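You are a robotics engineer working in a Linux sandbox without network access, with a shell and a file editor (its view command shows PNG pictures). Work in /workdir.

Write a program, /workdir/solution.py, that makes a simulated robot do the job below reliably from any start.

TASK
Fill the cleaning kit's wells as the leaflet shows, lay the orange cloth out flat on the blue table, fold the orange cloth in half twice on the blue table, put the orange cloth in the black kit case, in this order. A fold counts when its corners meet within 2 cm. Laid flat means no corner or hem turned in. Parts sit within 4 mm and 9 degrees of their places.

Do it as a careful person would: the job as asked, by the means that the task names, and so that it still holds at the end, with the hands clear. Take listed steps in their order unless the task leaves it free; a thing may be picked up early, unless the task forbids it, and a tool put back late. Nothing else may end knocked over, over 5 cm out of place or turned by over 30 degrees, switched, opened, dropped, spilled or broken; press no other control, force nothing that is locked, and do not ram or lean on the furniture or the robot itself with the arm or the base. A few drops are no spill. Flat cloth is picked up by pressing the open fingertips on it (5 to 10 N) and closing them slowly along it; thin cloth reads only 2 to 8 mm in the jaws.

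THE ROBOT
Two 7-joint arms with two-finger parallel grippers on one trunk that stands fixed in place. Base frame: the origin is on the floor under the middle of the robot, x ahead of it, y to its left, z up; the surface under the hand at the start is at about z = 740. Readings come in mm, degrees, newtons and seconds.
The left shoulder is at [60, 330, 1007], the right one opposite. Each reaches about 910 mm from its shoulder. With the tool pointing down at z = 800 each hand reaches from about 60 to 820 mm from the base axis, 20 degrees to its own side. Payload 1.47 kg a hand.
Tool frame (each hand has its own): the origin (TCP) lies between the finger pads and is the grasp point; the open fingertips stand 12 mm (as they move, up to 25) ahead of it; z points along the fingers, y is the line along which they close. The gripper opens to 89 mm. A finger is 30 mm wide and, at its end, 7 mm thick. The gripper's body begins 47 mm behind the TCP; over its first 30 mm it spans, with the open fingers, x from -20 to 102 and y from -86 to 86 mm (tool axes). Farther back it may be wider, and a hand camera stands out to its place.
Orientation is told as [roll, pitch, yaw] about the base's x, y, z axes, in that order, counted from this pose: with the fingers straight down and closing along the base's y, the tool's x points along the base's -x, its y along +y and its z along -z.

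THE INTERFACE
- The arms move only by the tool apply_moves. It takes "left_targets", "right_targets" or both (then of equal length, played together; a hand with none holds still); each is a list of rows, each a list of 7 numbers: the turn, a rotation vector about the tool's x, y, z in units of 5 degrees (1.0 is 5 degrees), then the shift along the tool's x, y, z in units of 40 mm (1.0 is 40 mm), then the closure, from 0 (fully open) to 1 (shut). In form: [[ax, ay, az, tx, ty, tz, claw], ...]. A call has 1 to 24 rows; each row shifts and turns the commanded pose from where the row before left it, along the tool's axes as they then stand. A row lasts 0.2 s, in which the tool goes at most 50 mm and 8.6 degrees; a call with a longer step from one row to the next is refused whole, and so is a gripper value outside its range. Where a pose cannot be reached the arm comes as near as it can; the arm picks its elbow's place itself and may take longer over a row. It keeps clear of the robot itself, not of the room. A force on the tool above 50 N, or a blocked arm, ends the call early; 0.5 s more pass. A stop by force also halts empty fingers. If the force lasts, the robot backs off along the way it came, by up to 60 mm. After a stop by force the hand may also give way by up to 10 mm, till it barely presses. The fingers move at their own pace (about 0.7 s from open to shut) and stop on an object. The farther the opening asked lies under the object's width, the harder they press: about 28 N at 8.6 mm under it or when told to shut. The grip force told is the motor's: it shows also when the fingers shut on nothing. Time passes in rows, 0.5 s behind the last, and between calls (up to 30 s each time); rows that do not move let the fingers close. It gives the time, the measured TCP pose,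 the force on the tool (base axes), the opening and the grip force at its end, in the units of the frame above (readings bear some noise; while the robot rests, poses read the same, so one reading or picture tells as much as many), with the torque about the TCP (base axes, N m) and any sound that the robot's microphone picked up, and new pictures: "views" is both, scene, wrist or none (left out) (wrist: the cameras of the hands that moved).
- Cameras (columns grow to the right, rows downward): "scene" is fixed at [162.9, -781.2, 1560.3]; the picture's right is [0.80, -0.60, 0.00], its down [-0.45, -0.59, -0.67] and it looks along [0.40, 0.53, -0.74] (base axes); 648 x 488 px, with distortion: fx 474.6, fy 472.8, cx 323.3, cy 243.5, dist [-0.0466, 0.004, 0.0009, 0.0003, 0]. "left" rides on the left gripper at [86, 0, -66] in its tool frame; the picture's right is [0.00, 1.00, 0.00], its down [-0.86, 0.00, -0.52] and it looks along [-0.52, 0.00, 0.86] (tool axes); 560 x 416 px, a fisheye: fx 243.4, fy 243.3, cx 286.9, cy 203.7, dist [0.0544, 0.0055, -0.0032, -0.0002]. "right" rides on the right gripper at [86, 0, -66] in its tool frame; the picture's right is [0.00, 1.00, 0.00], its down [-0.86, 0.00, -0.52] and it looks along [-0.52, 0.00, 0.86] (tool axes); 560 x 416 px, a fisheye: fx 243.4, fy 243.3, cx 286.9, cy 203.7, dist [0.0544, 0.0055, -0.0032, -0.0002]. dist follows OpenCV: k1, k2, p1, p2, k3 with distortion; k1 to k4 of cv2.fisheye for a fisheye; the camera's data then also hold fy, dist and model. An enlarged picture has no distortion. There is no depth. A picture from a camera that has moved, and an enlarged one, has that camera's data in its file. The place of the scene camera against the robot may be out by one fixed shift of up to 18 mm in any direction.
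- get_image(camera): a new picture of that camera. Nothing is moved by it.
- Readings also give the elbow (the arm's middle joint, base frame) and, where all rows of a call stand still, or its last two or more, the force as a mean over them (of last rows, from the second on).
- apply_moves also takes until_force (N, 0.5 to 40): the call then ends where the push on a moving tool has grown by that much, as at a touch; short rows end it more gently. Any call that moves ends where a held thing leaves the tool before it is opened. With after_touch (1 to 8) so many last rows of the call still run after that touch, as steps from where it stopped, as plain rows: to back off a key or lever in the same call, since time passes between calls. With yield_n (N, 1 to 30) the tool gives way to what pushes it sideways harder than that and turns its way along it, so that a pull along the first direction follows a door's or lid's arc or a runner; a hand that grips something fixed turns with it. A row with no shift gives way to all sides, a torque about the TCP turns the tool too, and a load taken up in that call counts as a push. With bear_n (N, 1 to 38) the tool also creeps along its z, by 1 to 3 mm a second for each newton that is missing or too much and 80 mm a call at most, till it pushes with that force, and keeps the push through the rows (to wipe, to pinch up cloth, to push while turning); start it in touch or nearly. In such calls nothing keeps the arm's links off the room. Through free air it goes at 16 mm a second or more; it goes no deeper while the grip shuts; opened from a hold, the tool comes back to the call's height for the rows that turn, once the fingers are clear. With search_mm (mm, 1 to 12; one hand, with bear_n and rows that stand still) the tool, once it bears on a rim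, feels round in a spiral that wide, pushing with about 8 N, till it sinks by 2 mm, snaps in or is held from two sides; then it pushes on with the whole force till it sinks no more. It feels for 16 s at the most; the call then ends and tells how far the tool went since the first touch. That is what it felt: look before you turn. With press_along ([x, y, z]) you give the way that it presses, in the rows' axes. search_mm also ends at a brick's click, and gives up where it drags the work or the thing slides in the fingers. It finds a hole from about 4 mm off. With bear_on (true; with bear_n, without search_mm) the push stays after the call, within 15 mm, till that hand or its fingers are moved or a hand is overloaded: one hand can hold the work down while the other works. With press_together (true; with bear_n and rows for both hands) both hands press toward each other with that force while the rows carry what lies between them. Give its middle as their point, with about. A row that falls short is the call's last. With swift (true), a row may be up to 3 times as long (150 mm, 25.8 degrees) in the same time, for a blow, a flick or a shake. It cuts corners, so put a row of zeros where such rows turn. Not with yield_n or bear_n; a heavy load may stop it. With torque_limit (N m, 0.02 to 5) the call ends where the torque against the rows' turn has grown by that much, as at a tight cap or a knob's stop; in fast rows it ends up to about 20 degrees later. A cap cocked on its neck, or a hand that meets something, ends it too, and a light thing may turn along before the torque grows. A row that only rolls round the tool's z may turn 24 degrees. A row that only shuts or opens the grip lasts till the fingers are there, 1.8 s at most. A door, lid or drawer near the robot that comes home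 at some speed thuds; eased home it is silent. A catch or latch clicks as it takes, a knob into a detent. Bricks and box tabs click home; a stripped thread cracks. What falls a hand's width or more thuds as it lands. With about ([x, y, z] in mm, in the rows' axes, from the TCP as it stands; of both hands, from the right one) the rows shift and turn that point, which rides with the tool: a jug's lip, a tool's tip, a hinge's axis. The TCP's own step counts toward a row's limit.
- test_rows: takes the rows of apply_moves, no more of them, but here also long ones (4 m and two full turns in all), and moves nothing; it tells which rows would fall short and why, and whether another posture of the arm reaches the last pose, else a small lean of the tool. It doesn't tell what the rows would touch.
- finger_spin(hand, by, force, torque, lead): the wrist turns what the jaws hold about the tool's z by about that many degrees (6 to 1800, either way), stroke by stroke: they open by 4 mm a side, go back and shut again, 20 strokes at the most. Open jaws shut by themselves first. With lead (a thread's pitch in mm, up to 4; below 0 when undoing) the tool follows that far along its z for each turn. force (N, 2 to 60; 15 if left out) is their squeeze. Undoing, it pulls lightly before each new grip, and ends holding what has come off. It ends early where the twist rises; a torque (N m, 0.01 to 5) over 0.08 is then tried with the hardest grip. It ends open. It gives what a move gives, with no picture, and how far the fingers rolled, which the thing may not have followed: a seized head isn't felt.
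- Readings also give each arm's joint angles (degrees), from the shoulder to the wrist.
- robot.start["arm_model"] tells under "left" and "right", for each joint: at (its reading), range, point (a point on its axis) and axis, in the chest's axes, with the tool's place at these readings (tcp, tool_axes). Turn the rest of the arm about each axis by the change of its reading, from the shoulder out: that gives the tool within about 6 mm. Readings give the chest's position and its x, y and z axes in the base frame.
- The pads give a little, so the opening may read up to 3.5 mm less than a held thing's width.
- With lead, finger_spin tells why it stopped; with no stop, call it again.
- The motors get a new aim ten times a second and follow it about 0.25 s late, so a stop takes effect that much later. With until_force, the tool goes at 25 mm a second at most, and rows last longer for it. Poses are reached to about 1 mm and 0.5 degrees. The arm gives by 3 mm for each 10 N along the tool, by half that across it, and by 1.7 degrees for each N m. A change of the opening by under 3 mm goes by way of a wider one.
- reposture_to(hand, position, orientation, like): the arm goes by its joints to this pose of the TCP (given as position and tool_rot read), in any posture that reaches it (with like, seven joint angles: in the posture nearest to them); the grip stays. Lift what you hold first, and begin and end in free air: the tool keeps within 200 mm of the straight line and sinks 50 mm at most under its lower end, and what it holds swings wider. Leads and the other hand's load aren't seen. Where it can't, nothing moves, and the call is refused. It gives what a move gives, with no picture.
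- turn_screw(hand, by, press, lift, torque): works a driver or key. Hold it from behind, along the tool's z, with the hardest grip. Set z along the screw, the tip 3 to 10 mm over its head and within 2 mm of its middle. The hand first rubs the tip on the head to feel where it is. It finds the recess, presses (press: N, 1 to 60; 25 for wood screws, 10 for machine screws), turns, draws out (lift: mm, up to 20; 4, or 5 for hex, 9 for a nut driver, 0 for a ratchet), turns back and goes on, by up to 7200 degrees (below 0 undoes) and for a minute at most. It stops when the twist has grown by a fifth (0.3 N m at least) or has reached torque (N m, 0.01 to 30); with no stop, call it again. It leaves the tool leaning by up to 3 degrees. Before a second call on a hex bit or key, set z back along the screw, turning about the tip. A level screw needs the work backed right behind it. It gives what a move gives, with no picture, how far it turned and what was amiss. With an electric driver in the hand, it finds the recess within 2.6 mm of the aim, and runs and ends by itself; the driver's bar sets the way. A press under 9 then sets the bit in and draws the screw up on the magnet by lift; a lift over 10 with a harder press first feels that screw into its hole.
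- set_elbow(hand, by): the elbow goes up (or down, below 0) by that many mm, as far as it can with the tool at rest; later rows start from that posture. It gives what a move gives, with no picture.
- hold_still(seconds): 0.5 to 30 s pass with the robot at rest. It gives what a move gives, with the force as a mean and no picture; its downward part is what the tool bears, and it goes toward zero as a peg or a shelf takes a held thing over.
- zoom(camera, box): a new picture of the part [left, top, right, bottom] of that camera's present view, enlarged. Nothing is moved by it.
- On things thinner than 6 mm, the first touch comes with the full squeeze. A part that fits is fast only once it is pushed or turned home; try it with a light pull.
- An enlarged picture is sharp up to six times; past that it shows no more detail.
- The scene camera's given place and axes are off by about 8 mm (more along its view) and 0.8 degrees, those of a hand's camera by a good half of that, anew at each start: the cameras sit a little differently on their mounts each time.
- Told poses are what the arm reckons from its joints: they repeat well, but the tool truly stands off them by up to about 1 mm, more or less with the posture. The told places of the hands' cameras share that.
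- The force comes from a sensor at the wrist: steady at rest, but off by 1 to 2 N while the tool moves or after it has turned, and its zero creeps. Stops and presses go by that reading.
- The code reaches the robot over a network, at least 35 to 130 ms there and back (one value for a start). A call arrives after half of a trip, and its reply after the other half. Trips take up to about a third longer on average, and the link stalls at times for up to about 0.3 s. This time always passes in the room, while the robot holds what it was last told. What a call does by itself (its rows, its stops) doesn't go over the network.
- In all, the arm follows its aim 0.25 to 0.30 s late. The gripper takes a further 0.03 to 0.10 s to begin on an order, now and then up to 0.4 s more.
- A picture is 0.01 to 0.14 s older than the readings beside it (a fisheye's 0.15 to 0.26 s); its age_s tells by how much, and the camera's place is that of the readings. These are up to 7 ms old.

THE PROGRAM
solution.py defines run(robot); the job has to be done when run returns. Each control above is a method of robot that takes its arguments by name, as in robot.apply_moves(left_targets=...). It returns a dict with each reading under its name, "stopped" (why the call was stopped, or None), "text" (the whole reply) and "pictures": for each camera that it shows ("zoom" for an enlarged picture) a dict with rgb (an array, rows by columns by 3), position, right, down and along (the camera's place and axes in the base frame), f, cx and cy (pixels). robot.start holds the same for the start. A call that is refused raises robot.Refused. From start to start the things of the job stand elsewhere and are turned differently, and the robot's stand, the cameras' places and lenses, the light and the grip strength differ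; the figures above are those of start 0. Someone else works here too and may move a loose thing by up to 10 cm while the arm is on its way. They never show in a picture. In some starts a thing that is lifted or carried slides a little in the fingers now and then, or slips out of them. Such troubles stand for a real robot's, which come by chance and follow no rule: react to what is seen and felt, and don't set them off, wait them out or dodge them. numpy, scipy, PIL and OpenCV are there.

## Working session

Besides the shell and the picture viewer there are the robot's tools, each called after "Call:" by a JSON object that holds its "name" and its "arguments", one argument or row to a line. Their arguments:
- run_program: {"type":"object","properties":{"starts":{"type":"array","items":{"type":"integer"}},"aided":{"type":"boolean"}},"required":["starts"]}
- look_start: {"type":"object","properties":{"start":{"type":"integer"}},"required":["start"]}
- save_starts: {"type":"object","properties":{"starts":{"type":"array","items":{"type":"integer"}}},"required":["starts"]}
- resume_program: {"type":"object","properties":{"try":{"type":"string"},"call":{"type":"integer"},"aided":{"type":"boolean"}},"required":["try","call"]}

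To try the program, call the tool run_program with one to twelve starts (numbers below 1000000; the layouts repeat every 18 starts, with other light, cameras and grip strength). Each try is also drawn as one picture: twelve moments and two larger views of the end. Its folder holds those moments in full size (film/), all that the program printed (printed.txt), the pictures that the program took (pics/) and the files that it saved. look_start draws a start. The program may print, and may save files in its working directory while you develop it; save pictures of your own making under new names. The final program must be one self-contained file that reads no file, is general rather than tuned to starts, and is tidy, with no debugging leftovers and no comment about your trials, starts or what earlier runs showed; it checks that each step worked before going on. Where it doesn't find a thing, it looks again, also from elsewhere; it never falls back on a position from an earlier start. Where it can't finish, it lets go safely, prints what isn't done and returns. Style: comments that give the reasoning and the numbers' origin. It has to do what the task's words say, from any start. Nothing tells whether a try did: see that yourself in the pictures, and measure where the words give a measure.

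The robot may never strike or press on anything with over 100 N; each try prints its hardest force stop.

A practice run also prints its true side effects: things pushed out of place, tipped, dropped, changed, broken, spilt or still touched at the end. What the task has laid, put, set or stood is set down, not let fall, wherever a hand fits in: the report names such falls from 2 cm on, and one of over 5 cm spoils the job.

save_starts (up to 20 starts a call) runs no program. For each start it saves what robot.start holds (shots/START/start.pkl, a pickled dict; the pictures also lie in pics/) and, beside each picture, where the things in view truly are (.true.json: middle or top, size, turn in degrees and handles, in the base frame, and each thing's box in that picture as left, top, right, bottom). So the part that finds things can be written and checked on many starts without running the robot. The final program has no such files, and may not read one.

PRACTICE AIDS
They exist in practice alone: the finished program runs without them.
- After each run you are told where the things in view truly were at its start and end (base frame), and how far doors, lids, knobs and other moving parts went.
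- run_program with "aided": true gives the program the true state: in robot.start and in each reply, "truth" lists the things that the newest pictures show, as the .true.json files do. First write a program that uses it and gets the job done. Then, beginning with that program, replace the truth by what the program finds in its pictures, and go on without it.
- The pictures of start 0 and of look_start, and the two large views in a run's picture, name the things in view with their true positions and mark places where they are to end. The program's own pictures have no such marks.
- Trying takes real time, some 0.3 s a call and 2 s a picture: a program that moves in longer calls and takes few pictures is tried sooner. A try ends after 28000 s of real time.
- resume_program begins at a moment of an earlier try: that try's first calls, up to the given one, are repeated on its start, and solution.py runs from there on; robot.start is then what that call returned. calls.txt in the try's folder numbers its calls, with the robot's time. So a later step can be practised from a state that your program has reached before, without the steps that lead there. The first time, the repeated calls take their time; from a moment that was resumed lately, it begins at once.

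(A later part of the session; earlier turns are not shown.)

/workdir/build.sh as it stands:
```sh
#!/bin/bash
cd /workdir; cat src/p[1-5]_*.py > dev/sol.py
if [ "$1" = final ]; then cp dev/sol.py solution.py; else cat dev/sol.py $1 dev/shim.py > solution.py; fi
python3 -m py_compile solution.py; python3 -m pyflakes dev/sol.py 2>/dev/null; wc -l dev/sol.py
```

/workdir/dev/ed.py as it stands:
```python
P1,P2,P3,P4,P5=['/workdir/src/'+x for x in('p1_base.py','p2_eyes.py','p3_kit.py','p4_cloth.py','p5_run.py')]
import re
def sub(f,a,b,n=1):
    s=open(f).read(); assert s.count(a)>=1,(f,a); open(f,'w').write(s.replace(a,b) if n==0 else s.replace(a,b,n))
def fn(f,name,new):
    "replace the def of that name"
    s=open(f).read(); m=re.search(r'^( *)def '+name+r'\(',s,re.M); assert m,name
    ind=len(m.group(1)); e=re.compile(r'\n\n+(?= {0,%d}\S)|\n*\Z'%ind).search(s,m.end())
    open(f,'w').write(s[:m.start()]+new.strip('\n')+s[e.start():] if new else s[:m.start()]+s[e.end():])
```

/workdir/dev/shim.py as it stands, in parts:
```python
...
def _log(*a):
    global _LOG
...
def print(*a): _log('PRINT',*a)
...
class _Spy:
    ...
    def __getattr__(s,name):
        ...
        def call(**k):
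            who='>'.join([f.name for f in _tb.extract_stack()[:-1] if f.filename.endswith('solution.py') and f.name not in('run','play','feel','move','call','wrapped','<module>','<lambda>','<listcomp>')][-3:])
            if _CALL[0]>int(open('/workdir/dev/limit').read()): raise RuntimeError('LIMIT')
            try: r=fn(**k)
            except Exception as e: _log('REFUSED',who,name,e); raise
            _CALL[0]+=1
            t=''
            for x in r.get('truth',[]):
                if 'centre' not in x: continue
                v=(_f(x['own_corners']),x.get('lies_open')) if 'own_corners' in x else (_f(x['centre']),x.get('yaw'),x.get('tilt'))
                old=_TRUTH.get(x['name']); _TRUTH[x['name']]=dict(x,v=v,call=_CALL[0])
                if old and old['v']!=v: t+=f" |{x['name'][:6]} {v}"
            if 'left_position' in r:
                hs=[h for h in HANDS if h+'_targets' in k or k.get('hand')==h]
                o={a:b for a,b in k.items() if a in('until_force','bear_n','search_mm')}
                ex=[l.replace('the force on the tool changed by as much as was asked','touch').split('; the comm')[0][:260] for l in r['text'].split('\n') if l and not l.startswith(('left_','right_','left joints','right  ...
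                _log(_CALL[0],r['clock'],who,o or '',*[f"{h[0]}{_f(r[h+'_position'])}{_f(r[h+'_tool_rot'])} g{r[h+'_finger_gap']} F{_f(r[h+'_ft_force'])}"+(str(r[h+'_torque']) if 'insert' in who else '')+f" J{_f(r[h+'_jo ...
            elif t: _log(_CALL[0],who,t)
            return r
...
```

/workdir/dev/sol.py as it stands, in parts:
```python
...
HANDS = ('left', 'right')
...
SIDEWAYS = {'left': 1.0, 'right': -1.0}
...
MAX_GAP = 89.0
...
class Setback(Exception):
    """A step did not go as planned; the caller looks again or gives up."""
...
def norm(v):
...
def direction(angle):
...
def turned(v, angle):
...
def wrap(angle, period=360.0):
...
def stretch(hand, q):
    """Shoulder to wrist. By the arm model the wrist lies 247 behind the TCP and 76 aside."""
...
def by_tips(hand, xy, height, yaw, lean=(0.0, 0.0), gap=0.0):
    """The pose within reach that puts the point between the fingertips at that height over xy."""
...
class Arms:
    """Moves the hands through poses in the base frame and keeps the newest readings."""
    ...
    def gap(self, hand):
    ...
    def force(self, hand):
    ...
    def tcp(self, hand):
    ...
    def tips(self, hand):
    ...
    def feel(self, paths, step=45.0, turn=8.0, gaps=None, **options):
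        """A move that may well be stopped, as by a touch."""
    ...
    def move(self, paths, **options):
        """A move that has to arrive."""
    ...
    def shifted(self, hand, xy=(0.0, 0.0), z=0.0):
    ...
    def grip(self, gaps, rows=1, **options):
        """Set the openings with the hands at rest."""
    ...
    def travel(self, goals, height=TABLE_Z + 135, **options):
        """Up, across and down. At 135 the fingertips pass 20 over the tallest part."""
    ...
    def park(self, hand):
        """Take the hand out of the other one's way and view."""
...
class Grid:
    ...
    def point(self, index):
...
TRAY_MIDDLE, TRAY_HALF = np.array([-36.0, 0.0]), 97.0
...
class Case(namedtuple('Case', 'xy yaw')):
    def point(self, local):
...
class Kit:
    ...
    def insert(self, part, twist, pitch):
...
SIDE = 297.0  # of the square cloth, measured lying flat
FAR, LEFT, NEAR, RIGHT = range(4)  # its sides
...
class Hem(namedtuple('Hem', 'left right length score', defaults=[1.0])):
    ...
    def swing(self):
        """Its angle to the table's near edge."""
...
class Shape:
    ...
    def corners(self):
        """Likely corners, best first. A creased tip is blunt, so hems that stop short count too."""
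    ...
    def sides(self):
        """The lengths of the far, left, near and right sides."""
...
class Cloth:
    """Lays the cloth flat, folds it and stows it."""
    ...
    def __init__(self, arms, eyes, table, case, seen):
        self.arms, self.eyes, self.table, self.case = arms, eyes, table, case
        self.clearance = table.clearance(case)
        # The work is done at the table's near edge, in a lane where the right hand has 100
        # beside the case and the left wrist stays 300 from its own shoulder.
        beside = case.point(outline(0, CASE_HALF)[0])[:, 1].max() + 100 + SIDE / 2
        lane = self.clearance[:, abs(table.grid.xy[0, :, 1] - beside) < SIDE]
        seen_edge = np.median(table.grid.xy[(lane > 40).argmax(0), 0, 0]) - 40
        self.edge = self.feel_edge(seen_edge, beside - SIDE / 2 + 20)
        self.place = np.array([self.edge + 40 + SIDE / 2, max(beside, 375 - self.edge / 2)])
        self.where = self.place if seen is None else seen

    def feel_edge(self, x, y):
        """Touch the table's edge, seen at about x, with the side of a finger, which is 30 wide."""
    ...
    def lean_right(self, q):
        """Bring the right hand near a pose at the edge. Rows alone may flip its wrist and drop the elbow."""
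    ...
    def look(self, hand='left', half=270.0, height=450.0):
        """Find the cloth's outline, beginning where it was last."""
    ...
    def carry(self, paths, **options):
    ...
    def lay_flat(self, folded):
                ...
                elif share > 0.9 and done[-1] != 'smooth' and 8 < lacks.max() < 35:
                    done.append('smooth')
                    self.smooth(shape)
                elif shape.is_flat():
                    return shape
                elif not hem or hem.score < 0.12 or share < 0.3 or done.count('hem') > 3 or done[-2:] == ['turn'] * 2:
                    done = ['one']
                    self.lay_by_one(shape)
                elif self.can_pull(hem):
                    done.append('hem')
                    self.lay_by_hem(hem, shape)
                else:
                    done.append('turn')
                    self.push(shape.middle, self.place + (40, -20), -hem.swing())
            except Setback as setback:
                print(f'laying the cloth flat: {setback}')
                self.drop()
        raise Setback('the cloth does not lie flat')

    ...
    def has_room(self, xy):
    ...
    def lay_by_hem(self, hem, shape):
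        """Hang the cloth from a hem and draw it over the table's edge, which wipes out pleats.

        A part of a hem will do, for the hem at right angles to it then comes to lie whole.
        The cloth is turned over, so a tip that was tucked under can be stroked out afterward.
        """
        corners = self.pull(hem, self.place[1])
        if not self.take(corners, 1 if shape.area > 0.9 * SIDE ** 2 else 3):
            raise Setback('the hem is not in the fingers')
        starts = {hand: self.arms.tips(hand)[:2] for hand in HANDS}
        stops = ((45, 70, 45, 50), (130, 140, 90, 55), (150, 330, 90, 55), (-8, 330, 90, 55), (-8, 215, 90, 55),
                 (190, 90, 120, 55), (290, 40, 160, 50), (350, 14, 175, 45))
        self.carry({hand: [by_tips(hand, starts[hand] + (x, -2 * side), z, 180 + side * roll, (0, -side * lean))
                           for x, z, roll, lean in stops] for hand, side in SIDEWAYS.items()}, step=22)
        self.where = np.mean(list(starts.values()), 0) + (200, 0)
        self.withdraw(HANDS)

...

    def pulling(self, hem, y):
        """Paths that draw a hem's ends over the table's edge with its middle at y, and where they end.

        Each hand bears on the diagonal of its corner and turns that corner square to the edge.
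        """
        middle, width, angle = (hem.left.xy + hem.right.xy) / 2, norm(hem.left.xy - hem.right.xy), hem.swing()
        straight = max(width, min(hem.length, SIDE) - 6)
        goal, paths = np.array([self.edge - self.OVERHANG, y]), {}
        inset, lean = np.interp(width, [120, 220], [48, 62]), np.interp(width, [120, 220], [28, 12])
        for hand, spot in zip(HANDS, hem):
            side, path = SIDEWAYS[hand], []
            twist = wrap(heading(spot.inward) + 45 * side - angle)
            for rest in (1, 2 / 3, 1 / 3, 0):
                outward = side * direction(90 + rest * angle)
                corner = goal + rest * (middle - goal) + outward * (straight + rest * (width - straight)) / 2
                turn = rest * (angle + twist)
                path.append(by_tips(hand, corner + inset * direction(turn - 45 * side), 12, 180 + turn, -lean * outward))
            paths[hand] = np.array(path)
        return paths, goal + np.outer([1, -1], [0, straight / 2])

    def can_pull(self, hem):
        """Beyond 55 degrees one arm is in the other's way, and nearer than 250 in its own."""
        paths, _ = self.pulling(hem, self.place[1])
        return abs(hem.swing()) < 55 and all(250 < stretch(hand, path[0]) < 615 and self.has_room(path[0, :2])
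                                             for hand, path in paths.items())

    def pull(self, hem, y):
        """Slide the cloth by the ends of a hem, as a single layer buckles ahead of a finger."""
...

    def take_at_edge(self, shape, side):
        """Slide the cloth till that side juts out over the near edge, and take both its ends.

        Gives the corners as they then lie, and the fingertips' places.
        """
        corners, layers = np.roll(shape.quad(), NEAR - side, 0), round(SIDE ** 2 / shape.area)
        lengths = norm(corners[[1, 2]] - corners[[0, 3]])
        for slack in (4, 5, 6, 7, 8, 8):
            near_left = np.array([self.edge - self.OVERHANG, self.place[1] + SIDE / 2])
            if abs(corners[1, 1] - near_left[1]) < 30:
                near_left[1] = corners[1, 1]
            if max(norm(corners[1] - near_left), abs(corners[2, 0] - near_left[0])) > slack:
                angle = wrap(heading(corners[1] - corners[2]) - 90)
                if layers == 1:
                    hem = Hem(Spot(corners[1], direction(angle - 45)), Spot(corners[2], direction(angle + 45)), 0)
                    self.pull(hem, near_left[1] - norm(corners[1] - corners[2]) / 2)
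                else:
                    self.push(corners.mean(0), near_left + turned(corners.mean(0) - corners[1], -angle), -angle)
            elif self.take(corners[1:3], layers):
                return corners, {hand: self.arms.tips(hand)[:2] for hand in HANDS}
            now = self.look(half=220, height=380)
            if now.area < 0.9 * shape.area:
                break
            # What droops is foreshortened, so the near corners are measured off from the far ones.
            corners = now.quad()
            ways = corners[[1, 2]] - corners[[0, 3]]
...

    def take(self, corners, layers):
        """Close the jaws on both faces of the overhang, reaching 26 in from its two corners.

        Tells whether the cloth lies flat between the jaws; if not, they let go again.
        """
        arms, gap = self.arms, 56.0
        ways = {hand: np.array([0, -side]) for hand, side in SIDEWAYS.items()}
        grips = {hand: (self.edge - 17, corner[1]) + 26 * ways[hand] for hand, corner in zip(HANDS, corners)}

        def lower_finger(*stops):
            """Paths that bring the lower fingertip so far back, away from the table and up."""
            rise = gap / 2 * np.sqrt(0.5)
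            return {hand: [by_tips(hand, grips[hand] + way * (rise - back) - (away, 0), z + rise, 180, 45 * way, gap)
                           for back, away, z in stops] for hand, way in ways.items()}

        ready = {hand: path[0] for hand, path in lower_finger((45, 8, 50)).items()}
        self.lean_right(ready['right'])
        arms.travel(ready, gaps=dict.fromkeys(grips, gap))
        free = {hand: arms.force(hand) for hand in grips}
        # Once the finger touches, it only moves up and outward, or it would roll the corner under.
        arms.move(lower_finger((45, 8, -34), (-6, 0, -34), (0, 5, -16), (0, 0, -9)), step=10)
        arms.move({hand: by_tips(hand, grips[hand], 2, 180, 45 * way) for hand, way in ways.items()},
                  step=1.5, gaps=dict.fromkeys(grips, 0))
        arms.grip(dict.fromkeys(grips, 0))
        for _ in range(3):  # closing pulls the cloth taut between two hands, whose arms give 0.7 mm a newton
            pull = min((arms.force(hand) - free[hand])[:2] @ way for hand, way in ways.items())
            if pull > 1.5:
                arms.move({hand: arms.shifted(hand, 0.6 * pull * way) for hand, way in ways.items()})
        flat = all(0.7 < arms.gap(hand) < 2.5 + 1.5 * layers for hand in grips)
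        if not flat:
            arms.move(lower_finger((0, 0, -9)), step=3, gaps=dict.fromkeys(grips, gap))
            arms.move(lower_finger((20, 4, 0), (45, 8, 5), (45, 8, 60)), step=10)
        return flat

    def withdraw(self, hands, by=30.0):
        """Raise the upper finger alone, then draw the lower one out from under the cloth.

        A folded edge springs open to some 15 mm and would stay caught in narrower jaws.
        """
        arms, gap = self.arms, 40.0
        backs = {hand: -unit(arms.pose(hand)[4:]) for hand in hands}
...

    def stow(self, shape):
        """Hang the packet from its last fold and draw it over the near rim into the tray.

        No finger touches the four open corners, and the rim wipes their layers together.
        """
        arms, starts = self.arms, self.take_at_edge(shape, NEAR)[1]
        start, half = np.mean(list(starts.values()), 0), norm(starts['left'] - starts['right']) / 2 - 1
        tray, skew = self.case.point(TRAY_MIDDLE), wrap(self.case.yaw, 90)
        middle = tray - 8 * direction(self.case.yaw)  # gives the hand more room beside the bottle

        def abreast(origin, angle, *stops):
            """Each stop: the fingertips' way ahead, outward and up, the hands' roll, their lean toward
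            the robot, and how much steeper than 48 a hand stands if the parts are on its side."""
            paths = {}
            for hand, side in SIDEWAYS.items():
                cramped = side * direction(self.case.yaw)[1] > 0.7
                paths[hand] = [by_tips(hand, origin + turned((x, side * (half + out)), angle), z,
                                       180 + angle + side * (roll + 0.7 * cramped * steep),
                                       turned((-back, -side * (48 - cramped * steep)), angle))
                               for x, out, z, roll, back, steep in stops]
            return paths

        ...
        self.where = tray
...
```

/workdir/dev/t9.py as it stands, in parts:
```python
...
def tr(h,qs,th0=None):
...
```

```bash
cd /workdir && cp -r src src_043
cat > /tmp/e.py <<'EOF'
import sys; sys.path.insert(0,'/workdir/dev')
from ed import *
fn(P4,'take','''
    def take(self, corners, layers):
        """Close the jaws on both faces of the overhang, reaching 28 in from each hand's corner.

        Tells whether the cloth lies flat between the jaws; if not, they let go again.
        """
        arms = self.arms
        ways = {hand: np.array([0, -SIDEWAYS[hand]]) for hand in corners}

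        def lower_finger(hand, depth, away, z, gap=MAX_GAP):
            """The pose with the lower fingertip so far in from the corner, off the table's edge and up."""
            rise = gap / 2 * np.sqrt(0.5)
            xy = (self.edge - 17 - away, corners[hand][1]) + ways[hand] * (depth + rise)
            return by_tips(hand, xy, z + rise, 180, 45 * ways[hand], gap)

        def go(hands, stops, step, gap):
            arms.move({hand: [lower_finger(hand, *stop) for stop in stops] for hand in hands},
                      step=step, gaps=dict.fromkeys(hands, gap))

        if 'left' not in corners:
            arms.park('left')
        ready = {hand: lower_finger(hand, -19, 8, 40) for hand in corners}
        self.lean_right(ready['right'])
        arms.travel(ready, gaps=dict.fromkeys(corners, MAX_GAP))
        free = {hand: arms.force(hand) for hand in corners}
        closing = [(28, 0, 2 - gap / 8, gap) for gap in np.linspace(MAX_GAP, 0, 5)]
        # The upper fingertip reaches 97 in, so on a short side the hands take turns.
        short = np.ptp([corner[1] for corner in corners.values()]) < 220
        for hands in [[hand] for hand in corners] if short else [corners]:
            # Once the finger touches, it only moves up and outward, or it would roll the corner under.
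            go(hands, [(-19, 8, -38), (34, 0, -38), (28, 5, -18), closing[0]], 10, MAX_GAP)
            go(hands, closing[1:], 2, 0)
            arms.grip(dict.fromkeys(hands, 0))
        for _ in range(3):  # closing pulls the cloth taut between two hands, whose arms give 0.7 mm a newton
            pull = min((arms.force(hand) - free[hand])[:2] @ way for hand, way in ways.items())
            if pull > 1.5 and len(ways) == 2:
                arms.move({hand: arms.shifted(hand, 0.6 * pull * way) for hand, way in ways.items()})
        flat = all(0.7 < arms.gap(hand) < 2.5 + 1.5 * layers for hand in corners)
        if not flat:
            go(corners, closing[-2::-1], 3, MAX_GAP)
            go(corners, [(6, 4, 0), (-19, 8, 5), (-19, 8, 50)], 10, MAX_GAP)
        return flat
''')
sub(P4,'''    def take_at_edge(self, shape, side):
        """Slide the cloth till that side juts out over the near edge, and take both its ends.
''','''    def take_at_edge(self, shape, side, hands=HANDS):
        """Slide the cloth till that side juts out over the near edge, and take its ends.
''')
sub(P4,'''            elif self.take(corners[1:3], layers):
                return corners, {hand: self.arms.tips(hand)[:2] for hand in HANDS}''','''            elif self.take({hand: corners[1 + HANDS.index(hand)] for hand in hands}, layers):
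                return corners, {hand: self.arms.tips(hand)[:2] for hand in hands}''')
sub(P4,"if not self.take(corners, 1 if","if not self.take(dict(zip(HANDS, corners)), 1 if")
fn(P4,'stow','''
    def stow(self, shape):
        """Hang the packet from its four open corners, which keeps them together, and trail it into the tray."""
        hand = 'right'
        xy = self.take_at_edge(shape, RIGHT, [hand])[1][hand]
        self.carry({hand: [by_tips(hand, xy + shift, z, yaw, (0, 45))
                           for shift, z, yaw in ((25, 60, 150), (75, 140, 105), (110, 240, 90))]}, step=15)
        tray, skew = self.case.point(TRAY_MIDDLE), wrap(self.case.yaw, 90)
        # It hangs 200 long, so at 195 its closed corner touches down in the tray's far right corner.
        stops = [by_tips(hand, tray + turned(xy, skew), z, yaw + skew, 45 * direction(450 - yaw + skew))
                 for xy, z, yaw in (((70, -70), 240, 225), ((70, -70), 195, 225), ((15, -20), 135, 215),
                                    ((-35, 22), 70, 195), ((-62, 44), 18, 182))]
        self.carry({hand: [by_tips(hand, tray + (40, 150), 250, 160, (-42, 15)), stops[0]]}, step=25)
        self.carry({hand: stops[1:]}, step=10)
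        self.where = tray
        self.withdraw([hand], 26)
        packet = self.look(hand, half=150, height=330)
        if abs(turned(packet.xy - tray, -self.case.yaw)).max() > TRAY_HALF + 4 or packet.sides().max() > SIDE / 2 + 22:
            raise Setback('the cloth does not lie folded in the tray')
''')
# partial hems keep the left corner's place
sub(P4,'''    def pulling(self, hem, y):
        """Paths that draw a hem's ends over the table's edge with its middle at y, and where they end.
''','''    def pulling(self, hem, y):
        """Paths that draw a hem's ends over the table's edge with the left one at y, and where they end.
''')
sub(P4,"np.array([self.edge - self.OVERHANG, y]), {}","np.array([self.edge - self.OVERHANG, y - straight / 2]), {}")
sub(P4,"self.pull(hem, near_left[1] - norm(corners[1] - corners[2]) / 2)","self.pull(hem, near_left[1])")
sub(P4,"corners = self.pull(hem, self.place[1])","corners = self.pull(hem, self.place[1] + SIDE / 2)")
fn(P4,'can_pull','''
    def can_pull(self, hem):
        """Beyond 55 degrees one arm is in the other's way."""
        paths, _ = self.pulling(hem, self.place[1])
        return abs(hem.swing()) < 55 and all(stretch(hand, path[0]) < 615 and self.has_room(path[0, :2])
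                                             for hand, path in paths.items())
''')
sub(P4,"self.feel_edge(seen_edge, beside - SIDE / 2 + 20)","self.feel_edge(seen_edge, max(beside, 260) - SIDE / 2 + 20)")
sub(P4,"self.place + (40, -20), -hem.swing())","self.place + (60, -20), -hem.swing())")
EOF
python3 /tmp/e.py; dev/F fold_again 043; dev/F fold_once 043; J='s/x/x/' dev/T 043/8 100 330 330 | grep -i "carry\|PRINT" | sed -E 's/\(\[.*//' | head -20; J='s/x/x/' dev/T 043/9 100 290 330 | grep -i "carry\|PRINT" | sed -E 's/\(\[.*//' | head; J='s/x/x/' dev/T 043/11 60 290 330 | grep -i "feel_edge\|carry\|PRINT" | sed -E 's/\(\[.*//' | head
```

```text
043/1   e+0 | far -5,+138 z 4 L299 d +5 sym -6 held +7 land+10 off -8,-10
043/2   e+6 | far -1,+143 z 5 L298 d +8 sym -6 held +4 land +9 off -7, +0
043/3   e+1 | far -0,+145 z 2 L302 d +0 sym -5 held +6 land+10 off+11,+10
043/4   e+2 | far -6,+145 z 6 L298 d +5 sym -5 held +9 land+10 off -3, -6
043/5   e+1 | far -0,+143 z 3 L301 d +2 sym -5 held -2 land +7 off+15, +4
043/7   e-2 | far -7,+143 z 2 L298 d +8 sym -6 held -1 land+14 off -7, -2
043/8   e-0 | far +2,+145 z 5 L298 d +5 sym -5 held-10 land +5 off +2,+12
043/9   e+2 | far -5,+150 z 4 L298 d +8 sym -5 held +8 land+15 off -2, +5
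043/12  e+1 | far -1,+145 z 3 L299 d +3 sym -6 held +3 land +9 off +0, +0
043/13  e+2 | far -1,+149 z 3 L298 d +6 sym -5 held +0 land +7 off -2, +6
043/15  e+5 | far -8,+142 z 3 L297 d +8 sym -5 held +6 land+14 off -2, -6
043/1   e+1 | far +0, +1 z 5 L297 d +2 sym -7 held -6 land +7 off+10, -4 | far +0, +0 z 1 L301 d -1 sym -5 held-11 land +3 off +1, -3
043/2   e+5 | far -5, -0 z 3 L294 d +5 sym -5 held-11 land +6 off -6, +1 | far -1, +1 z 1 L297 d -0 sym -6 held-10 land +5 off +2, +2
043/3   e+2 | far +4, -1 z 2 L305 d -3 sym -7 held -6 land +4 off +4, +3 | far +0, -2 z 1 L294 d +1 sym -6 held -9 land +6 off+12, +3
043/4   e+2 | far -0, +3 z 3 L298 d +2 sym -6 held -5 land +5 off -5, +3 | far -0, +4 z 2 L297 d +0 sym -5 held-11 land +6 off +0, +3
043/5   e+2 | far +4, +2 z 4 L299 d +2 sym -7 held-10 land +3 off -3, -1 | far -1, -2 z 1 L301 d +3 sym -6 held -6 land +6 off -5, +0
043/7   e-2 | far +2, +1 z 1 L296 d -1 sym -7 held -9 land +1 off -4, +3 | far -1, -2 z 7 L300 d +2 sym -7 held -8 land+11 off +0, +3
043/8   e-0 | far -2, -0 z 1 L287 d +4 sym -7 held -5 land +8 off -4, +0 | far +5, -3 z 8 L299 d +4 sym -6 held -5 land +6 off -1, -2
043/9   e+2 | far -2, +2 z 6 L294 d +4 sym -5 held -4 land +6 off -1, +2 | far -1, +1 z 2 L299 d +2 sym -6 held -7 land +5 off +1, +2
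043/12  e+1 | far +1, +0 z 1 L294 d +4 sym -6 held +0 land+12 off -1, -1 | far -1, -2 z 1 L299 d +2 sym -7 held -6 land +7 off +0, +0
043/13  e+2 | far -1, +0 z 1 L295 d +4 sym -6 held -1 land+10 off +0, +1 | far +0, +3 z 1 L299 d +2 sym -5 held -6 land +6 off +2, +3
043/15  e+4 | far -3, -1 z 1 L296 d +4 sym -5 held -6 land +2 off -7, +3 | far -3, +4 z 4 L296 d +4 sym -5 held -8 land +7 off +2, +5
104 carry l[400,272,1172][0,0,-90] g2.8 J[-29,-26,27,104,12,99,87,1291] 
105 carry l[420,270,913][-4,0,-90] g2.8 J[-33,-18,40,139,14,59,88,1298] 
106 carry l[628,271,793][0,0,-90] g2.8 J[-23,37,34,102,-26,49,113,1213] 
146 carry l[398,269,1171][0,0,-90] g2.4 J[-34,-27,31,104,13,100,86,1288] 
147 carry l[440,269,901][-2,0,-90] g2.4 J[-42,-15,50,138,14,55,88,1299] 
148 carry l[629,269,794][0,0,-90] g2.4 J[-28,40,40,101,-32,51,116,1207] 
168 carry l[342,320,1083][0,-55,-90] g1.6 F[0,-4,-1] J[-58,-25,17,131,46,113,47,1294] r[344,202,1082][0,-55,90] g2.8 F[0,5,-1] J[-3,42,87,86,150,-37,-14,1222] ['stops so far: 1'] 
169 carry l[402,320,844][-36,-45,-45] g1.6 F[0,-4,0] J[-50,9,24,140,47,71,61,1288] r[403,200,843][36,-45,45] g2.8 F[0,4,-1] J[-2,63,71,96,133,-17,11,1124] ['stops so far: 1'] 
170 carry l[542,320,779][-46,-8,-7] g1.6 F[0,-2,0] J[-36,33,21,116,41,56,123,1227] r[524,202,785][47,-11,10] g2.8 F[1,2,0] J[24,89,71,26,147,-51,18,998] ['right hand  (row 8: the arm is stretched; short by 21.0 mm and 5.0 degrees)','stops so far: 1'] 
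PRINT laying the cloth flat: the left hand fell short of its goal
223 carry l[398,269,1173][0,0,-90] g2.4 J[-70,-43,44,102,30,109,67,1246] ['stops so far: 1'] 
224 carry l[440,271,900][-3,0,-90] g2.4 J[-79,-53,75,134,51,77,58,1195] ['stops so far: 1'] 
225 carry l[630,271,794][0,0,-90] g2.4 J[-121,-62,109,98,63,69,60,1129] ['stops so far: 1'] 
260 carry l[344,355,1084][0,-55,-90] g2.0 F[1,-4,0] J[37,-49,-57,132,15,88,82,1221] r[346,165,1082][1,-55,89] g2.0 F[0,4,-2] J[-14,42,93,93,152,-36,-16,1228] ['stops so far: 1'] 
261 carry l[402,356,843][-36,-45,-45] g2.0 F[0,-3,0] J[72,-44,-103,139,7,57,91,1209] r[403,165,842][36,-45,44] g2.0 F[0,3,0] J[-9,62,73,102,135,-15,8,1132] ['stops so far: 1'] 
262 carry l[563,354,770][-45,-4,-3] g2.0 J[119,-48,-132,110,11,50,147,1176] r[544,166,776][46,-7,6] g2.0 J[21,90,77,25,140,-54,21,993] ['right hand  (row 9: the arm is stretched; short by 20.0 mm and 5.0 degrees)','stops so far: 1'] 
PRINT laying the cloth flat: the right hand fell short of its goal
316 carry l[427,378,844][-36,-49,-46] g1.6 F[0,-2,0] J[77,-50,-108,131,4,61,89,1183] r[427,102,845][36,-49,46] g1.6 F[0,2,0] J[11,23,30,125,98,33,65,1260] ['stops so far: 1'] 
317 carry l[497,376,771][-45,-3,-3] g1.6 J[108,-42,-129,122,12,49,142,1202] r[498,102,771][45,-4,4] g1.6 J[21,38,20,110,76,25,140,1209] ['stops so far: 1'] 
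103 carry l[400,268,1171][0,0,-90] g2.7 J[-21,-24,22,104,9,98,91,1294] 
104 carry l[421,269,914][-4,0,-90] g2.7 J[-25,-16,33,139,11,58,90,1301] 
105 carry l[631,270,795][0,0,-90] g2.7 J[-18,36,28,102,-21,48,109,1218] 
PRINT laying the cloth flat: the left hand fell short of its goal
173 carry l[398,272,1173][0,0,-90] g2.7 J[33,-23,-17,104,-6,98,107,1296] 
174 carry l[442,271,901][-2,0,-90] g2.7 J[32,-10,-23,138,-4,54,102,1304] 
175 carry l[631,272,795][0,0,-90] g2.7 J[24,34,-21,102,16,47,85,1222] 
194 carry l[343,399,1084][0,-55,-90] g2.1 J[18,-27,-54,124,26,100,62,1282] r[342,122,1084][0,-55,90] g1.7 F[0,2,0] J[-25,48,106,103,140,-38,-7,1215] 
195 carry l[401,400,844][-36,-45,-44] g2.1 J[82,-30,-117,133,21,66,76,1250] r[402,122,844][35,-45,45] g1.7 J[-18,61,77,112,126,-14,16,1138] 
196 carry l[561,398,770][-45,-3,-3] g2.3 J[123,-46,-141,106,17,56,141,1183] r[562,124,771][45,-4,3] g1.7 J[12,89,76,36,139,-53,27,1001] 
PRINT giving up: the right hand fell short of its goal
PRINT not done: laying the cloth flat; folding the cloth; putting the cloth in the case
```

```bash
cd /workdir/dev && sed -n 1,9p t9.py > t10.py && cat >> t10.py <<'EOF'
T0=[45,-15,5,150,90,25,-35]
A=((0,2,0,45,0),(45, 70, 45, 50,0), (130, 140, 90, 55,0), (150, 330, 90, 55,0), (-8, 330, 90, 55,0), (-8, 215, 90, 55,0),(190, 90, 120, 55,0), (290, 40, 160, 50,0), (350, 14, 175, 45,0))
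B=((0,2,0,45,0),(45, 70, 45, 50,0), (130, 140, 90, 50,10), (150, 330, 90, 50,20), (-8, 330, 90, 50,25), (-8, 215, 90, 50,25),(190, 90, 120, 52,10), (290, 40, 160, 50,0), (350, 14, 175, 45,0))
C=((0,2,0,45,0),(45, 70, 45, 45,0), (130, 140, 90, 45,10), (150, 330, 90, 42,20), (-8, 330, 90, 42,25), (-8, 215, 90, 42,25),(190, 90, 120, 48,10), (290, 40, 160, 50,0), (350, 14, 175, 45,0))
for S_ in A,B,C:
  for h,x0,y in(('right',213,140),('right',213,220),('right',213,280),('right',263,200),('left',213,380),('left',363,305)):
    s=SIDEWAYS[h]
    print(x0,y,tr(h,[by_tips(h,(x0+x,y),z,180+s*r,(-b,-s*l)) for x,z,r,l,b in S_],T0 if h=='right' else None))
  print()
EOF
python3 t10.py
```

```text
213 140 r 282:137(143,22,-73) 276:139(126,23,-14) 313:135(103,31,48) 373:127(68,39,90) 286:144(74,30,102) 240:147(106,22,67) 360:126(101,33,71) 450:107(84,33,122) 509:93(72,35,149)
213 220 r 352:121(141,16,-66) 345:123(129,14,-16) 374:120(103,19,48) 424:116(64,31,96) 349:130(74,22,103) 312:131(111,12,61) 415:112(99,20,74) 499:95(75,24,132) 554:80(62,30,161)
213 280 r 406:107(137,10,-60) 399:108(131,5,-20) 424:99(113,-13,17) 468:68(119,-50,-2) 399:97(119,-33,29) 368:114(119,-3,44) 461:102(77,0,84) 539:85(62,18,145) 592:67(52,29,174)
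263 200 r 352:121(131,17,-64) 352:123(117,16,-9) 391:119(94,23,53) 443:111(62,36,94) 352:130(74,28,98) 315:133(102,19,65) 436:109(90,26,80) 525:88(71,31,136) 583:70(61,38,164)
213 380 l 228:161(32,59,-82) 266:153(28,72,-24) 336:138(37,86,27) 416:120(34,105,52) 355:135(18,114,54) 295:148(12,99,42) 373:128(49,87,50) 443:111(60,86,93) 487:100(64,84,113)
363 305 l 279:147(61,64,-74) 322:139(56,75,-19) 407:120(60,91,33) 477:103(53,102,57) 365:132(29,90,70) 312:144(30,79,54) 459:107(72,96,61) 548:82(79,95,109) 601:62(81,93,133)

213 140 r 282:137(143,22,-73) 276:139(126,23,-14) 348:130(82,37,68) 442:112(59,64,101) 347:132(68,59,106) 302:140(79,50,88) 391:121(83,40,90) 450:107(85,34,122) 509:93(73,36,149)
213 220 r 352:121(141,16,-66) 345:123(129,14,-16) 405:118(76,26,76) 487:101(55,55,109) 402:121(69,51,110) 365:127(79,41,91) 443:109(77,30,97) 499:95(76,25,132) 554:80(64,31,161)
213 280 r 406:107(137,10,-60) 399:108(131,5,-20) 452:79(117,-41,-4) 526:30(90,-83,-18)!91 448:76(87,-80,17)!72 416:92(81,-74,18) 486:64(78,-67,12) 539:24(93,-56,23)!123 592:24(93,-53,23)!126
263 200 r 352:121(131,17,-64) 352:123(117,16,-9) 425:114(71,32,77) 511:95(53,61,107) 415:118(65,56,107) 378:125(74,47,91) 467:104(72,36,100) 525:88(72,31,136) 583:70(61,38,164)
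213 380 l 228:161(32,59,-82) 266:153(28,72,-24) 362:133(31,88,36) 476:105(30,119,57) 398:125(13,123,60) 341:139(10,106,50) 404:122(43,89,59) 443:112(59,84,94) 487:101(62,82,114)
363 305 l 279:147(61,64,-74) 322:139(56,75,-19) 444:112(55,95,41) 554:80(54,125,64) 444:113(30,113,71) 398:124(32,102,56) 497:97(65,100,69) 548:82(78,94,109) 601:62(79,92,133)

213 140 r 282:137(143,22,-73) 283:137(118,16,-5) 359:129(72,35,78) 471:106(49,66,111) 380:127(58,62,116) 330:136(67,50,100) 397:120(77,37,96) 450:107(84,33,122) 509:93(72,35,149)
213 220 r 352:121(141,16,-66) 353:120(119,6,-6) 417:117(63,25,89) 516:95(43,59,120) 434:115(56,54,121) 392:123(64,42,106) 450:109(68,27,107) 499:95(73,23,133) 554:80(61,30,162)
213 280 r 406:107(137,10,-60) 407:103(124,-6,-17) 464:68(134,-43,-14) 556:30(93,-92,-18)!92 480:-3(87,-87,-20)!75 442:-3(74,-85,-27)!25 494:-3(50,-68,-22)!24 539:33(84,-55,32)!40 592:33(84,-46,32)!111
263 200 r 352:121(131,17,-64) 359:122(105,9,2) 436:113(62,32,87) 539:88(43,65,117) 447:112(54,59,118) 405:121(61,48,104) 474:103(66,35,107) 525:88(72,31,136) 583:70(61,38,164)
213 380 l 228:161(32,59,-82) 251:157(24,67,-18) 354:135(28,83,41) 480:105(24,115,62) 402:125(11,121,64) 334:141(7,103,56) 397:124(39,84,63) 443:112(56,82,95) 487:101(59,79,115)
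363 305 l 279:147(61,64,-74) 314:141(52,67,-14) 441:113(51,91,44) 562:78(48,122,67) 453:112(24,110,77) 399:125(25,96,64) 493:99(62,97,71) 548:82(77,93,109) 601:62(79,91,133)
```

```bash
cd /workdir && for s in 8 9 11 1 4 7 15; do echo == $s; J='s/x/x/' dev/T 043/$s 100 420 400 | grep -E "reposture r|^[0-9]+ (take|carry|travel) l.* r\[" | sed -E 's/l\[.* r\[/r[/; s/\(\[.*//; s/ F\[[^]]*\]//; s/ g[0-9.]+//; s/\[.stops.*//' | awk '{k=$2} k=="take"{t=$0; next} k=="travel"{next} {if(t&&k=="carry")print t; t=""; print}' | head -9| cut -c1-90; done
```

```text
== 8
162 reposture r[245,43,950][-45,0,-180] J[27,-30,30,156,82,36,-6,1283] 
167 take r[213,199,762][-46,0,180] J[53,30,20,120,149,13,-81,1237] 
168 carry r[344,202,1082][0,-55,90] J[-3,42,87,86,150,-37,-14,1222] 
169 carry r[403,200,843][36,-45,45] J[-2,63,71,96,133,-17,11,1124] 
170 carry r[524,202,785][47,-11,10] J[24,89,71,26,147,-51,18,998] ['right hand  (row 8: th
180 reposture r[400,-380,1020][0,0,90] J[-9,-26,1,133,0,73,81,1293] 
253 reposture r[245,7,950][-45,0,-180] J[21,-39,30,161,80,45,-6,1263] 
259 take r[214,165,760][-45,0,-180] J[42,28,28,126,154,14,-90,1245] 
260 carry r[346,165,1082][1,-55,89] J[-14,42,93,93,152,-36,-16,1228] 
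== 9
126 reposture r[400,-380,1021][0,0,90] J[-9,-26,1,133,0,73,82,1293] 
189 reposture r[245,-32,950][-45,0,180] J[26,-45,19,167,72,46,-5,1249] 
192 take r[214,123,760][-45,0,180] J[36,23,31,135,151,18,-88,1259] 
194 carry r[342,122,1084][0,-55,90] J[-25,48,106,103,140,-38,-7,1215] 
195 carry r[402,122,844][35,-45,45] J[-18,61,77,112,126,-14,16,1138] 
196 carry r[562,124,771][45,-4,3] J[12,89,76,36,139,-53,27,1001] 
200 reposture r[400,-379,1022][0,0,90] J[-9,-26,1,133,0,73,82,1293] 
222 reposture r[245,-14,950][-45,0,180] J[19,-43,28,164,78,49,-7,1252] 
228 take r[212,143,758][-45,0,180] J[34,27,34,130,156,15,-94,1248] 
== 11
== 1
121 reposture r[295,-56,950][-45,0,180] J[24,-36,8,162,65,47,-12,1275] 
127 take r[262,99,759][-45,0,180] J[39,20,21,137,133,22,-73,1265] 
128 carry r[391,100,1083][0,-55,90] J[15,-11,24,126,70,46,87,1304] 
129 carry r[450,99,845][36,-46,44] J[13,24,27,122,91,32,75,1255] 
130 carry r[611,100,771][45,-4,3] J[24,50,9,86,61,37,155,1155] 
153 reposture r[295,-51,950][-45,0,180] J[25,-35,9,161,66,46,-12,1277] 
158 take r[263,104,759][-45,0,180] J[39,21,21,136,133,21,-72,1263] 
159 carry r[485,107,847][36,-50,47] J[14,29,24,116,89,36,72,1241] 
160 carry r[560,110,773][45,-4,4] J[26,44,10,97,68,32,149,1182] 
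== 4
125 reposture r[295,-56,950][-45,0,180] J[24,-36,9,162,65,47,-12,1274] 
128 take r[263,97,759][-45,0,-180] J[38,20,22,137,131,22,-72,1265] 
130 carry r[391,98,1083][0,-55,90] J[15,-11,24,126,70,47,87,1304] 
131 carry r[451,97,844][35,-45,45] J[13,24,27,122,90,32,75,1255] 
132 carry r[612,98,771][45,-4,4] J[23,50,9,86,61,37,154,1154] 
156 reposture r[295,-58,950][-45,0,-180] J[24,-36,8,162,64,48,-12,1274] 
159 take r[263,96,760][-45,0,-180] J[38,20,22,138,132,22,-72,1266] 
161 carry r[481,100,846][36,-49,47] J[16,27,20,117,89,37,72,1245] 
162 carry r[556,101,772][45,-4,4] J[26,43,9,98,70,33,147,1187] 
== 7
118 reposture r[288,-178,950][-45,0,180] J[4,-48,-4,167,46,68,-20,1243] 
163 reposture r[294,0,950][-45,0,-180] J[23,-28,20,156,74,42,-12,1289] 
168 take r[263,159,761][-46,0,-180] J[41,28,24,126,136,16,-75,1244] 
169 carry r[395,159,1081][0,-55,90] J[-14,-3,60,117,68,40,91,1301] 
170 carry r[452,159,840][35,-45,46] J[1,40,51,114,76,13,82,1211] 
171 carry r[612,160,769][44,-4,4] J[25,57,15,76,51,33,166,1124] 
199 reposture r[295,-34,950][-45,0,180] J[27,-33,11,160,68,44,-11,1282] 
202 take r[263,120,762][-46,0,-180] J[42,22,20,134,134,21,-73,1260] 
204 carry r[395,120,1081][1,-55,89] J[12,-8,30,122,69,44,89,1303] 
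== 15
131 reposture r[296,-7,950][-45,0,180] J[22,-29,20,156,73,43,-12,1287] 
136 take r[264,149,761][-45,0,180] J[39,27,25,127,136,16,-76,1247] 
137 carry r[394,149,1083][0,-55,90] J[-13,-6,58,119,70,42,90,1301] 
138 carry r[453,148,842][35,-45,45] J[-1,39,52,115,76,13,82,1215] 
139 carry r[612,150,770][44,-3,4] J[23,56,16,78,50,33,165,1128] 
168 reposture r[295,-56,950][-45,0,-180] J[24,-36,8,162,65,47,-12,1275] 
171 take r[264,98,759][-45,0,-180] J[39,20,21,137,132,22,-73,1265] 
173 carry r[393,100,1084][0,-55,90] J[15,-11,24,125,70,46,87,1304] 
174 carry r[452,99,844][36,-45,45] J[12,25,27,121,90,32,75,1254] 
```

```bash
cd /workdir && cat > dev/e7.py <<'EOF'

def run(robot):
    arms=Arms(robot); arms.park('left')
    V={'A':((45, 70, 45, 50,0), (130, 140, 90, 55,0), (150, 330, 90, 55,0), (-8, 330, 90, 55,0), (-8, 215, 90, 55,0),(190, 90, 120, 55,0), (290, 40, 160, 50,0), (350, 14, 175, 45,0)),
    'B':((45, 70, 45, 56,0), (140, 120, 90, 58,12), (150, 330, 90, 52,20), (-8, 330, 90, 50,25), (-8, 215, 90, 50,25),(190, 90, 120, 56,10), (290, 40, 160, 50,0), (350, 14, 175, 45,0)),
    'C':((60, 70, 45, 56,10), (150, 120, 90, 58,22), (150, 330, 90, 55,25), (-8, 330, 90, 55,25), (-8, 215, 90, 55,25),(190, 90, 120, 56,10), (290, 40, 160, 50,0), (350, 14, 175, 45,0))}
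    for y in (140,220,280):
      for k,S in V.items():
        q=by_tips('right',(213,y),2,180,(0,45))
        Cloth.lean_right(type('C',(),{'arms':arms}),q)
        arms.feel({'right':[q+[0,0,100,0,0,0],q]})
        out=[]
        for x,z,r,l,b in S:
            g=by_tips('right',(213+x,y),max(z,60),180-r,(-b,l)); arms.feel({'right':g},step=30)
            J=arms.state['right_joint angles']; e=norm(arms.tcp('right')-g[:3]); out.append('%d,%d,%d,%d e%d%s'%(J[2],J[4],J[5],J[6],arms.state['right_elbow'][2],' !%d'%e if e>3 else ''))
        _log('NOTE',y,k,' | '.join(out))
        arms.feel({'right':arms.shifted('right',z=150)})
EOF
./build.sh dev/e7.py
```

```text
1490 dev/sol.py
```

Call:
{"name": "run_program", "arguments": {
  "starts": [12],
  "aided": true
}}

```text
start 12: the program ran to its end; ended at 238 s after 105 calls; force stops 0; side effects: none; picture: runs/044_start12/film.png
truly, at the start (base frame, mm): solvent bottle middle [794.0, -396.0, 784.0], turned -179.0 degrees; swab tube middle [676.0, -80.0, 781.0], turned 154.0 degrees; reel cleaner middle [739.0, -269.0, 776.0], turned -77.0 degrees; orange cloth middle [608.0, 244.0, 763.0], its own corners [[561.0, 323.0, 760.0], [554.0, 251.0, 743.0], [529.0, 212.0, 741.0], [677.0, 309.0, 741.0]], 21% lying open; blue table top [730.0, 50.0, 740.0], turned -90.0 degrees; black kit case top [540.0, -204.0, 744.0], turned -90.0 degrees
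truly, at the end (base frame, mm): solvent bottle middle [794.0, -396.0, 784.0], turned -179.0 degrees; swab tube middle [676.0, -80.0, 781.0], turned 154.0 degrees; reel cleaner middle [739.0, -269.0, 776.0], turned -77.0 degrees; orange cloth middle [616.0, 244.0, 762.0], its own corners [[568.0, 331.0, 761.0], [554.0, 251.0, 743.0], [551.0, 218.0, 741.0], [677.0, 312.0, 741.0]], 22% lying open; blue table top [730.0, 50.0, 740.0], turned -90.0 degrees; black kit case top [540.0, -204.0, 744.0], turned -90.0 degrees
```

```bash
cd /workdir && grep -h "NOTE\|CRASH\|REFUSED" runs/044_start12/log.txt
```

```text
NOTE 140 A 62,136,11,-35 e1270 | 84,132,-9,-6 e1200 | 104,139,-40,-9 e1204 | 128,147,-25,8 e1272 | 120,144,-4,10 e1282 | 77,129,-15,11 e1135 | 74,139,-35,27 e1063 | 76,140,-56,29 e1024
NOTE 140 B 54,135,24,-34 e1276 | 64,80,25,55 e1254 | 66,63,65,98 e1301 | 50,84,83,101 e1265 | 66,90,71,86 e1279 | 118,107,75,87 e1218 | 122,108,68,129 e1174 | 123,102,69,152 e1145
NOTE 140 C 65,109,18,-15 e1249 | 55,67,37,68 e1242 | 57,63,66,98 e1298 | 48,88,81,98 e1265 | 63,95,70,80 e1283 | 55,71,23,88 e1229 | 39,64,20,131 e1207 | 23,51,27,162 e1193
NOTE 220 A 39,136,9,-29 e1252 | 73,119,-9,11 e1204 | 99,126,-45,-1 e1182 | 107,130,-28,23 e1267 | 89,134,-3,25 e1287 | 75,114,-17,29 e1123 | 83,125,-43,33 e1027 | 86,129,-55,24 e1012 !36
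NOTE 220 B 31,138,20,-29 e1258 | 43,86,26,58 e1245 | 38,55,52,107 e1286 | 42,71,53,108 e1302 | 44,78,40,91 e1297 | 36,78,26,91 e1220 | 24,69,21,137 e1189 | 11,55,30,168 e1163
NOTE 220 C 40,112,21,-8 e1246 | 35,75,39,70 e1231 | 33,61,57,103 e1283 | 39,78,52,102 e1303 | 41,88,41,82 e1297 | 30,81,29,91 e1225 | 20,72,23,136 e1191 | 8,58,32,166 e1163
NOTE 280 A 28,132,5,-21 e1230 | 69,114,-13,15 e1177 | 94,120,-49,-1 e1164 | 92,121,-33,27 e1245 !6 | 92,121,-33,27 e1245 !115 | 74,113,-22,27 e1096 | 91,122,-50,18 e1012 !15 | 52,173,-29,176 e1061 !101
NOTE 280 B 20,137,17,-25 e1236 | 35,85,24,63 e1223 | 26,52,49,112 e1269 | 33,62,43,115 e1295 | 34,69,37,103 e1287 !39 | 27,79,26,96 e1201 | 14,69,24,144 e1161 | 2,56,34,175 e1127
NOTE 280 C 29,110,21,-1 e1227 | 24,77,39,74 e1214 | 21,60,54,108 e1264 | 29,72,42,106 e1296 | 30,79,38,95 e1290 !51 | 22,82,28,96 e1204 | 11,72,26,143 e1164 | 0,59,36,175 e1125
```

```bash
cd /workdir && cat > /tmp/e.py <<'EOF'
import sys; sys.path.insert(0,'/workdir/dev')
from ed import *
sub(P4,'''        stops = ((45, 70, 45, 50), (130, 140, 90, 55), (150, 330, 90, 55), (-8, 330, 90, 55), (-8, 215, 90, 55),
                 (190, 90, 120, 55), (290, 40, 160, 50), (350, 14, 175, 45))
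        self.carry({hand: [by_tips(hand, starts[hand] + (x, -2 * side), z, 180 + side * roll, (0, -side * lean))
                           for x, z, roll, lean in stops] for hand, side in SIDEWAYS.items()}, step=22)
''','''        # Ahead, up, roll, lean inward and lean back; the last keeps the right wrist from straightening and flipping.
        stops = ((60, 70, 45, 56, 10), (150, 120, 90, 58, 22), (150, 330, 90, 55, 25), (-8, 330, 90, 55, 25),
                 (-8, 255, 90, 55, 25), (35, 190, 90, 55, 25), (190, 90, 120, 56, 10), (290, 40, 160, 50, 0),
                 (350, 14, 175, 45, 0))
        self.carry({hand: [by_tips(hand, starts[hand] + (x, -2 * side), z, 180 + side * roll, (-back, -side * lean))
                           for x, z, roll, lean, back in stops] for hand, side in SIDEWAYS.items()}, step=22)
''')
EOF
python3 /tmp/e.py; echo 460 > dev/limit; ./build.sh
```

```text
1492 dev/sol.py
```

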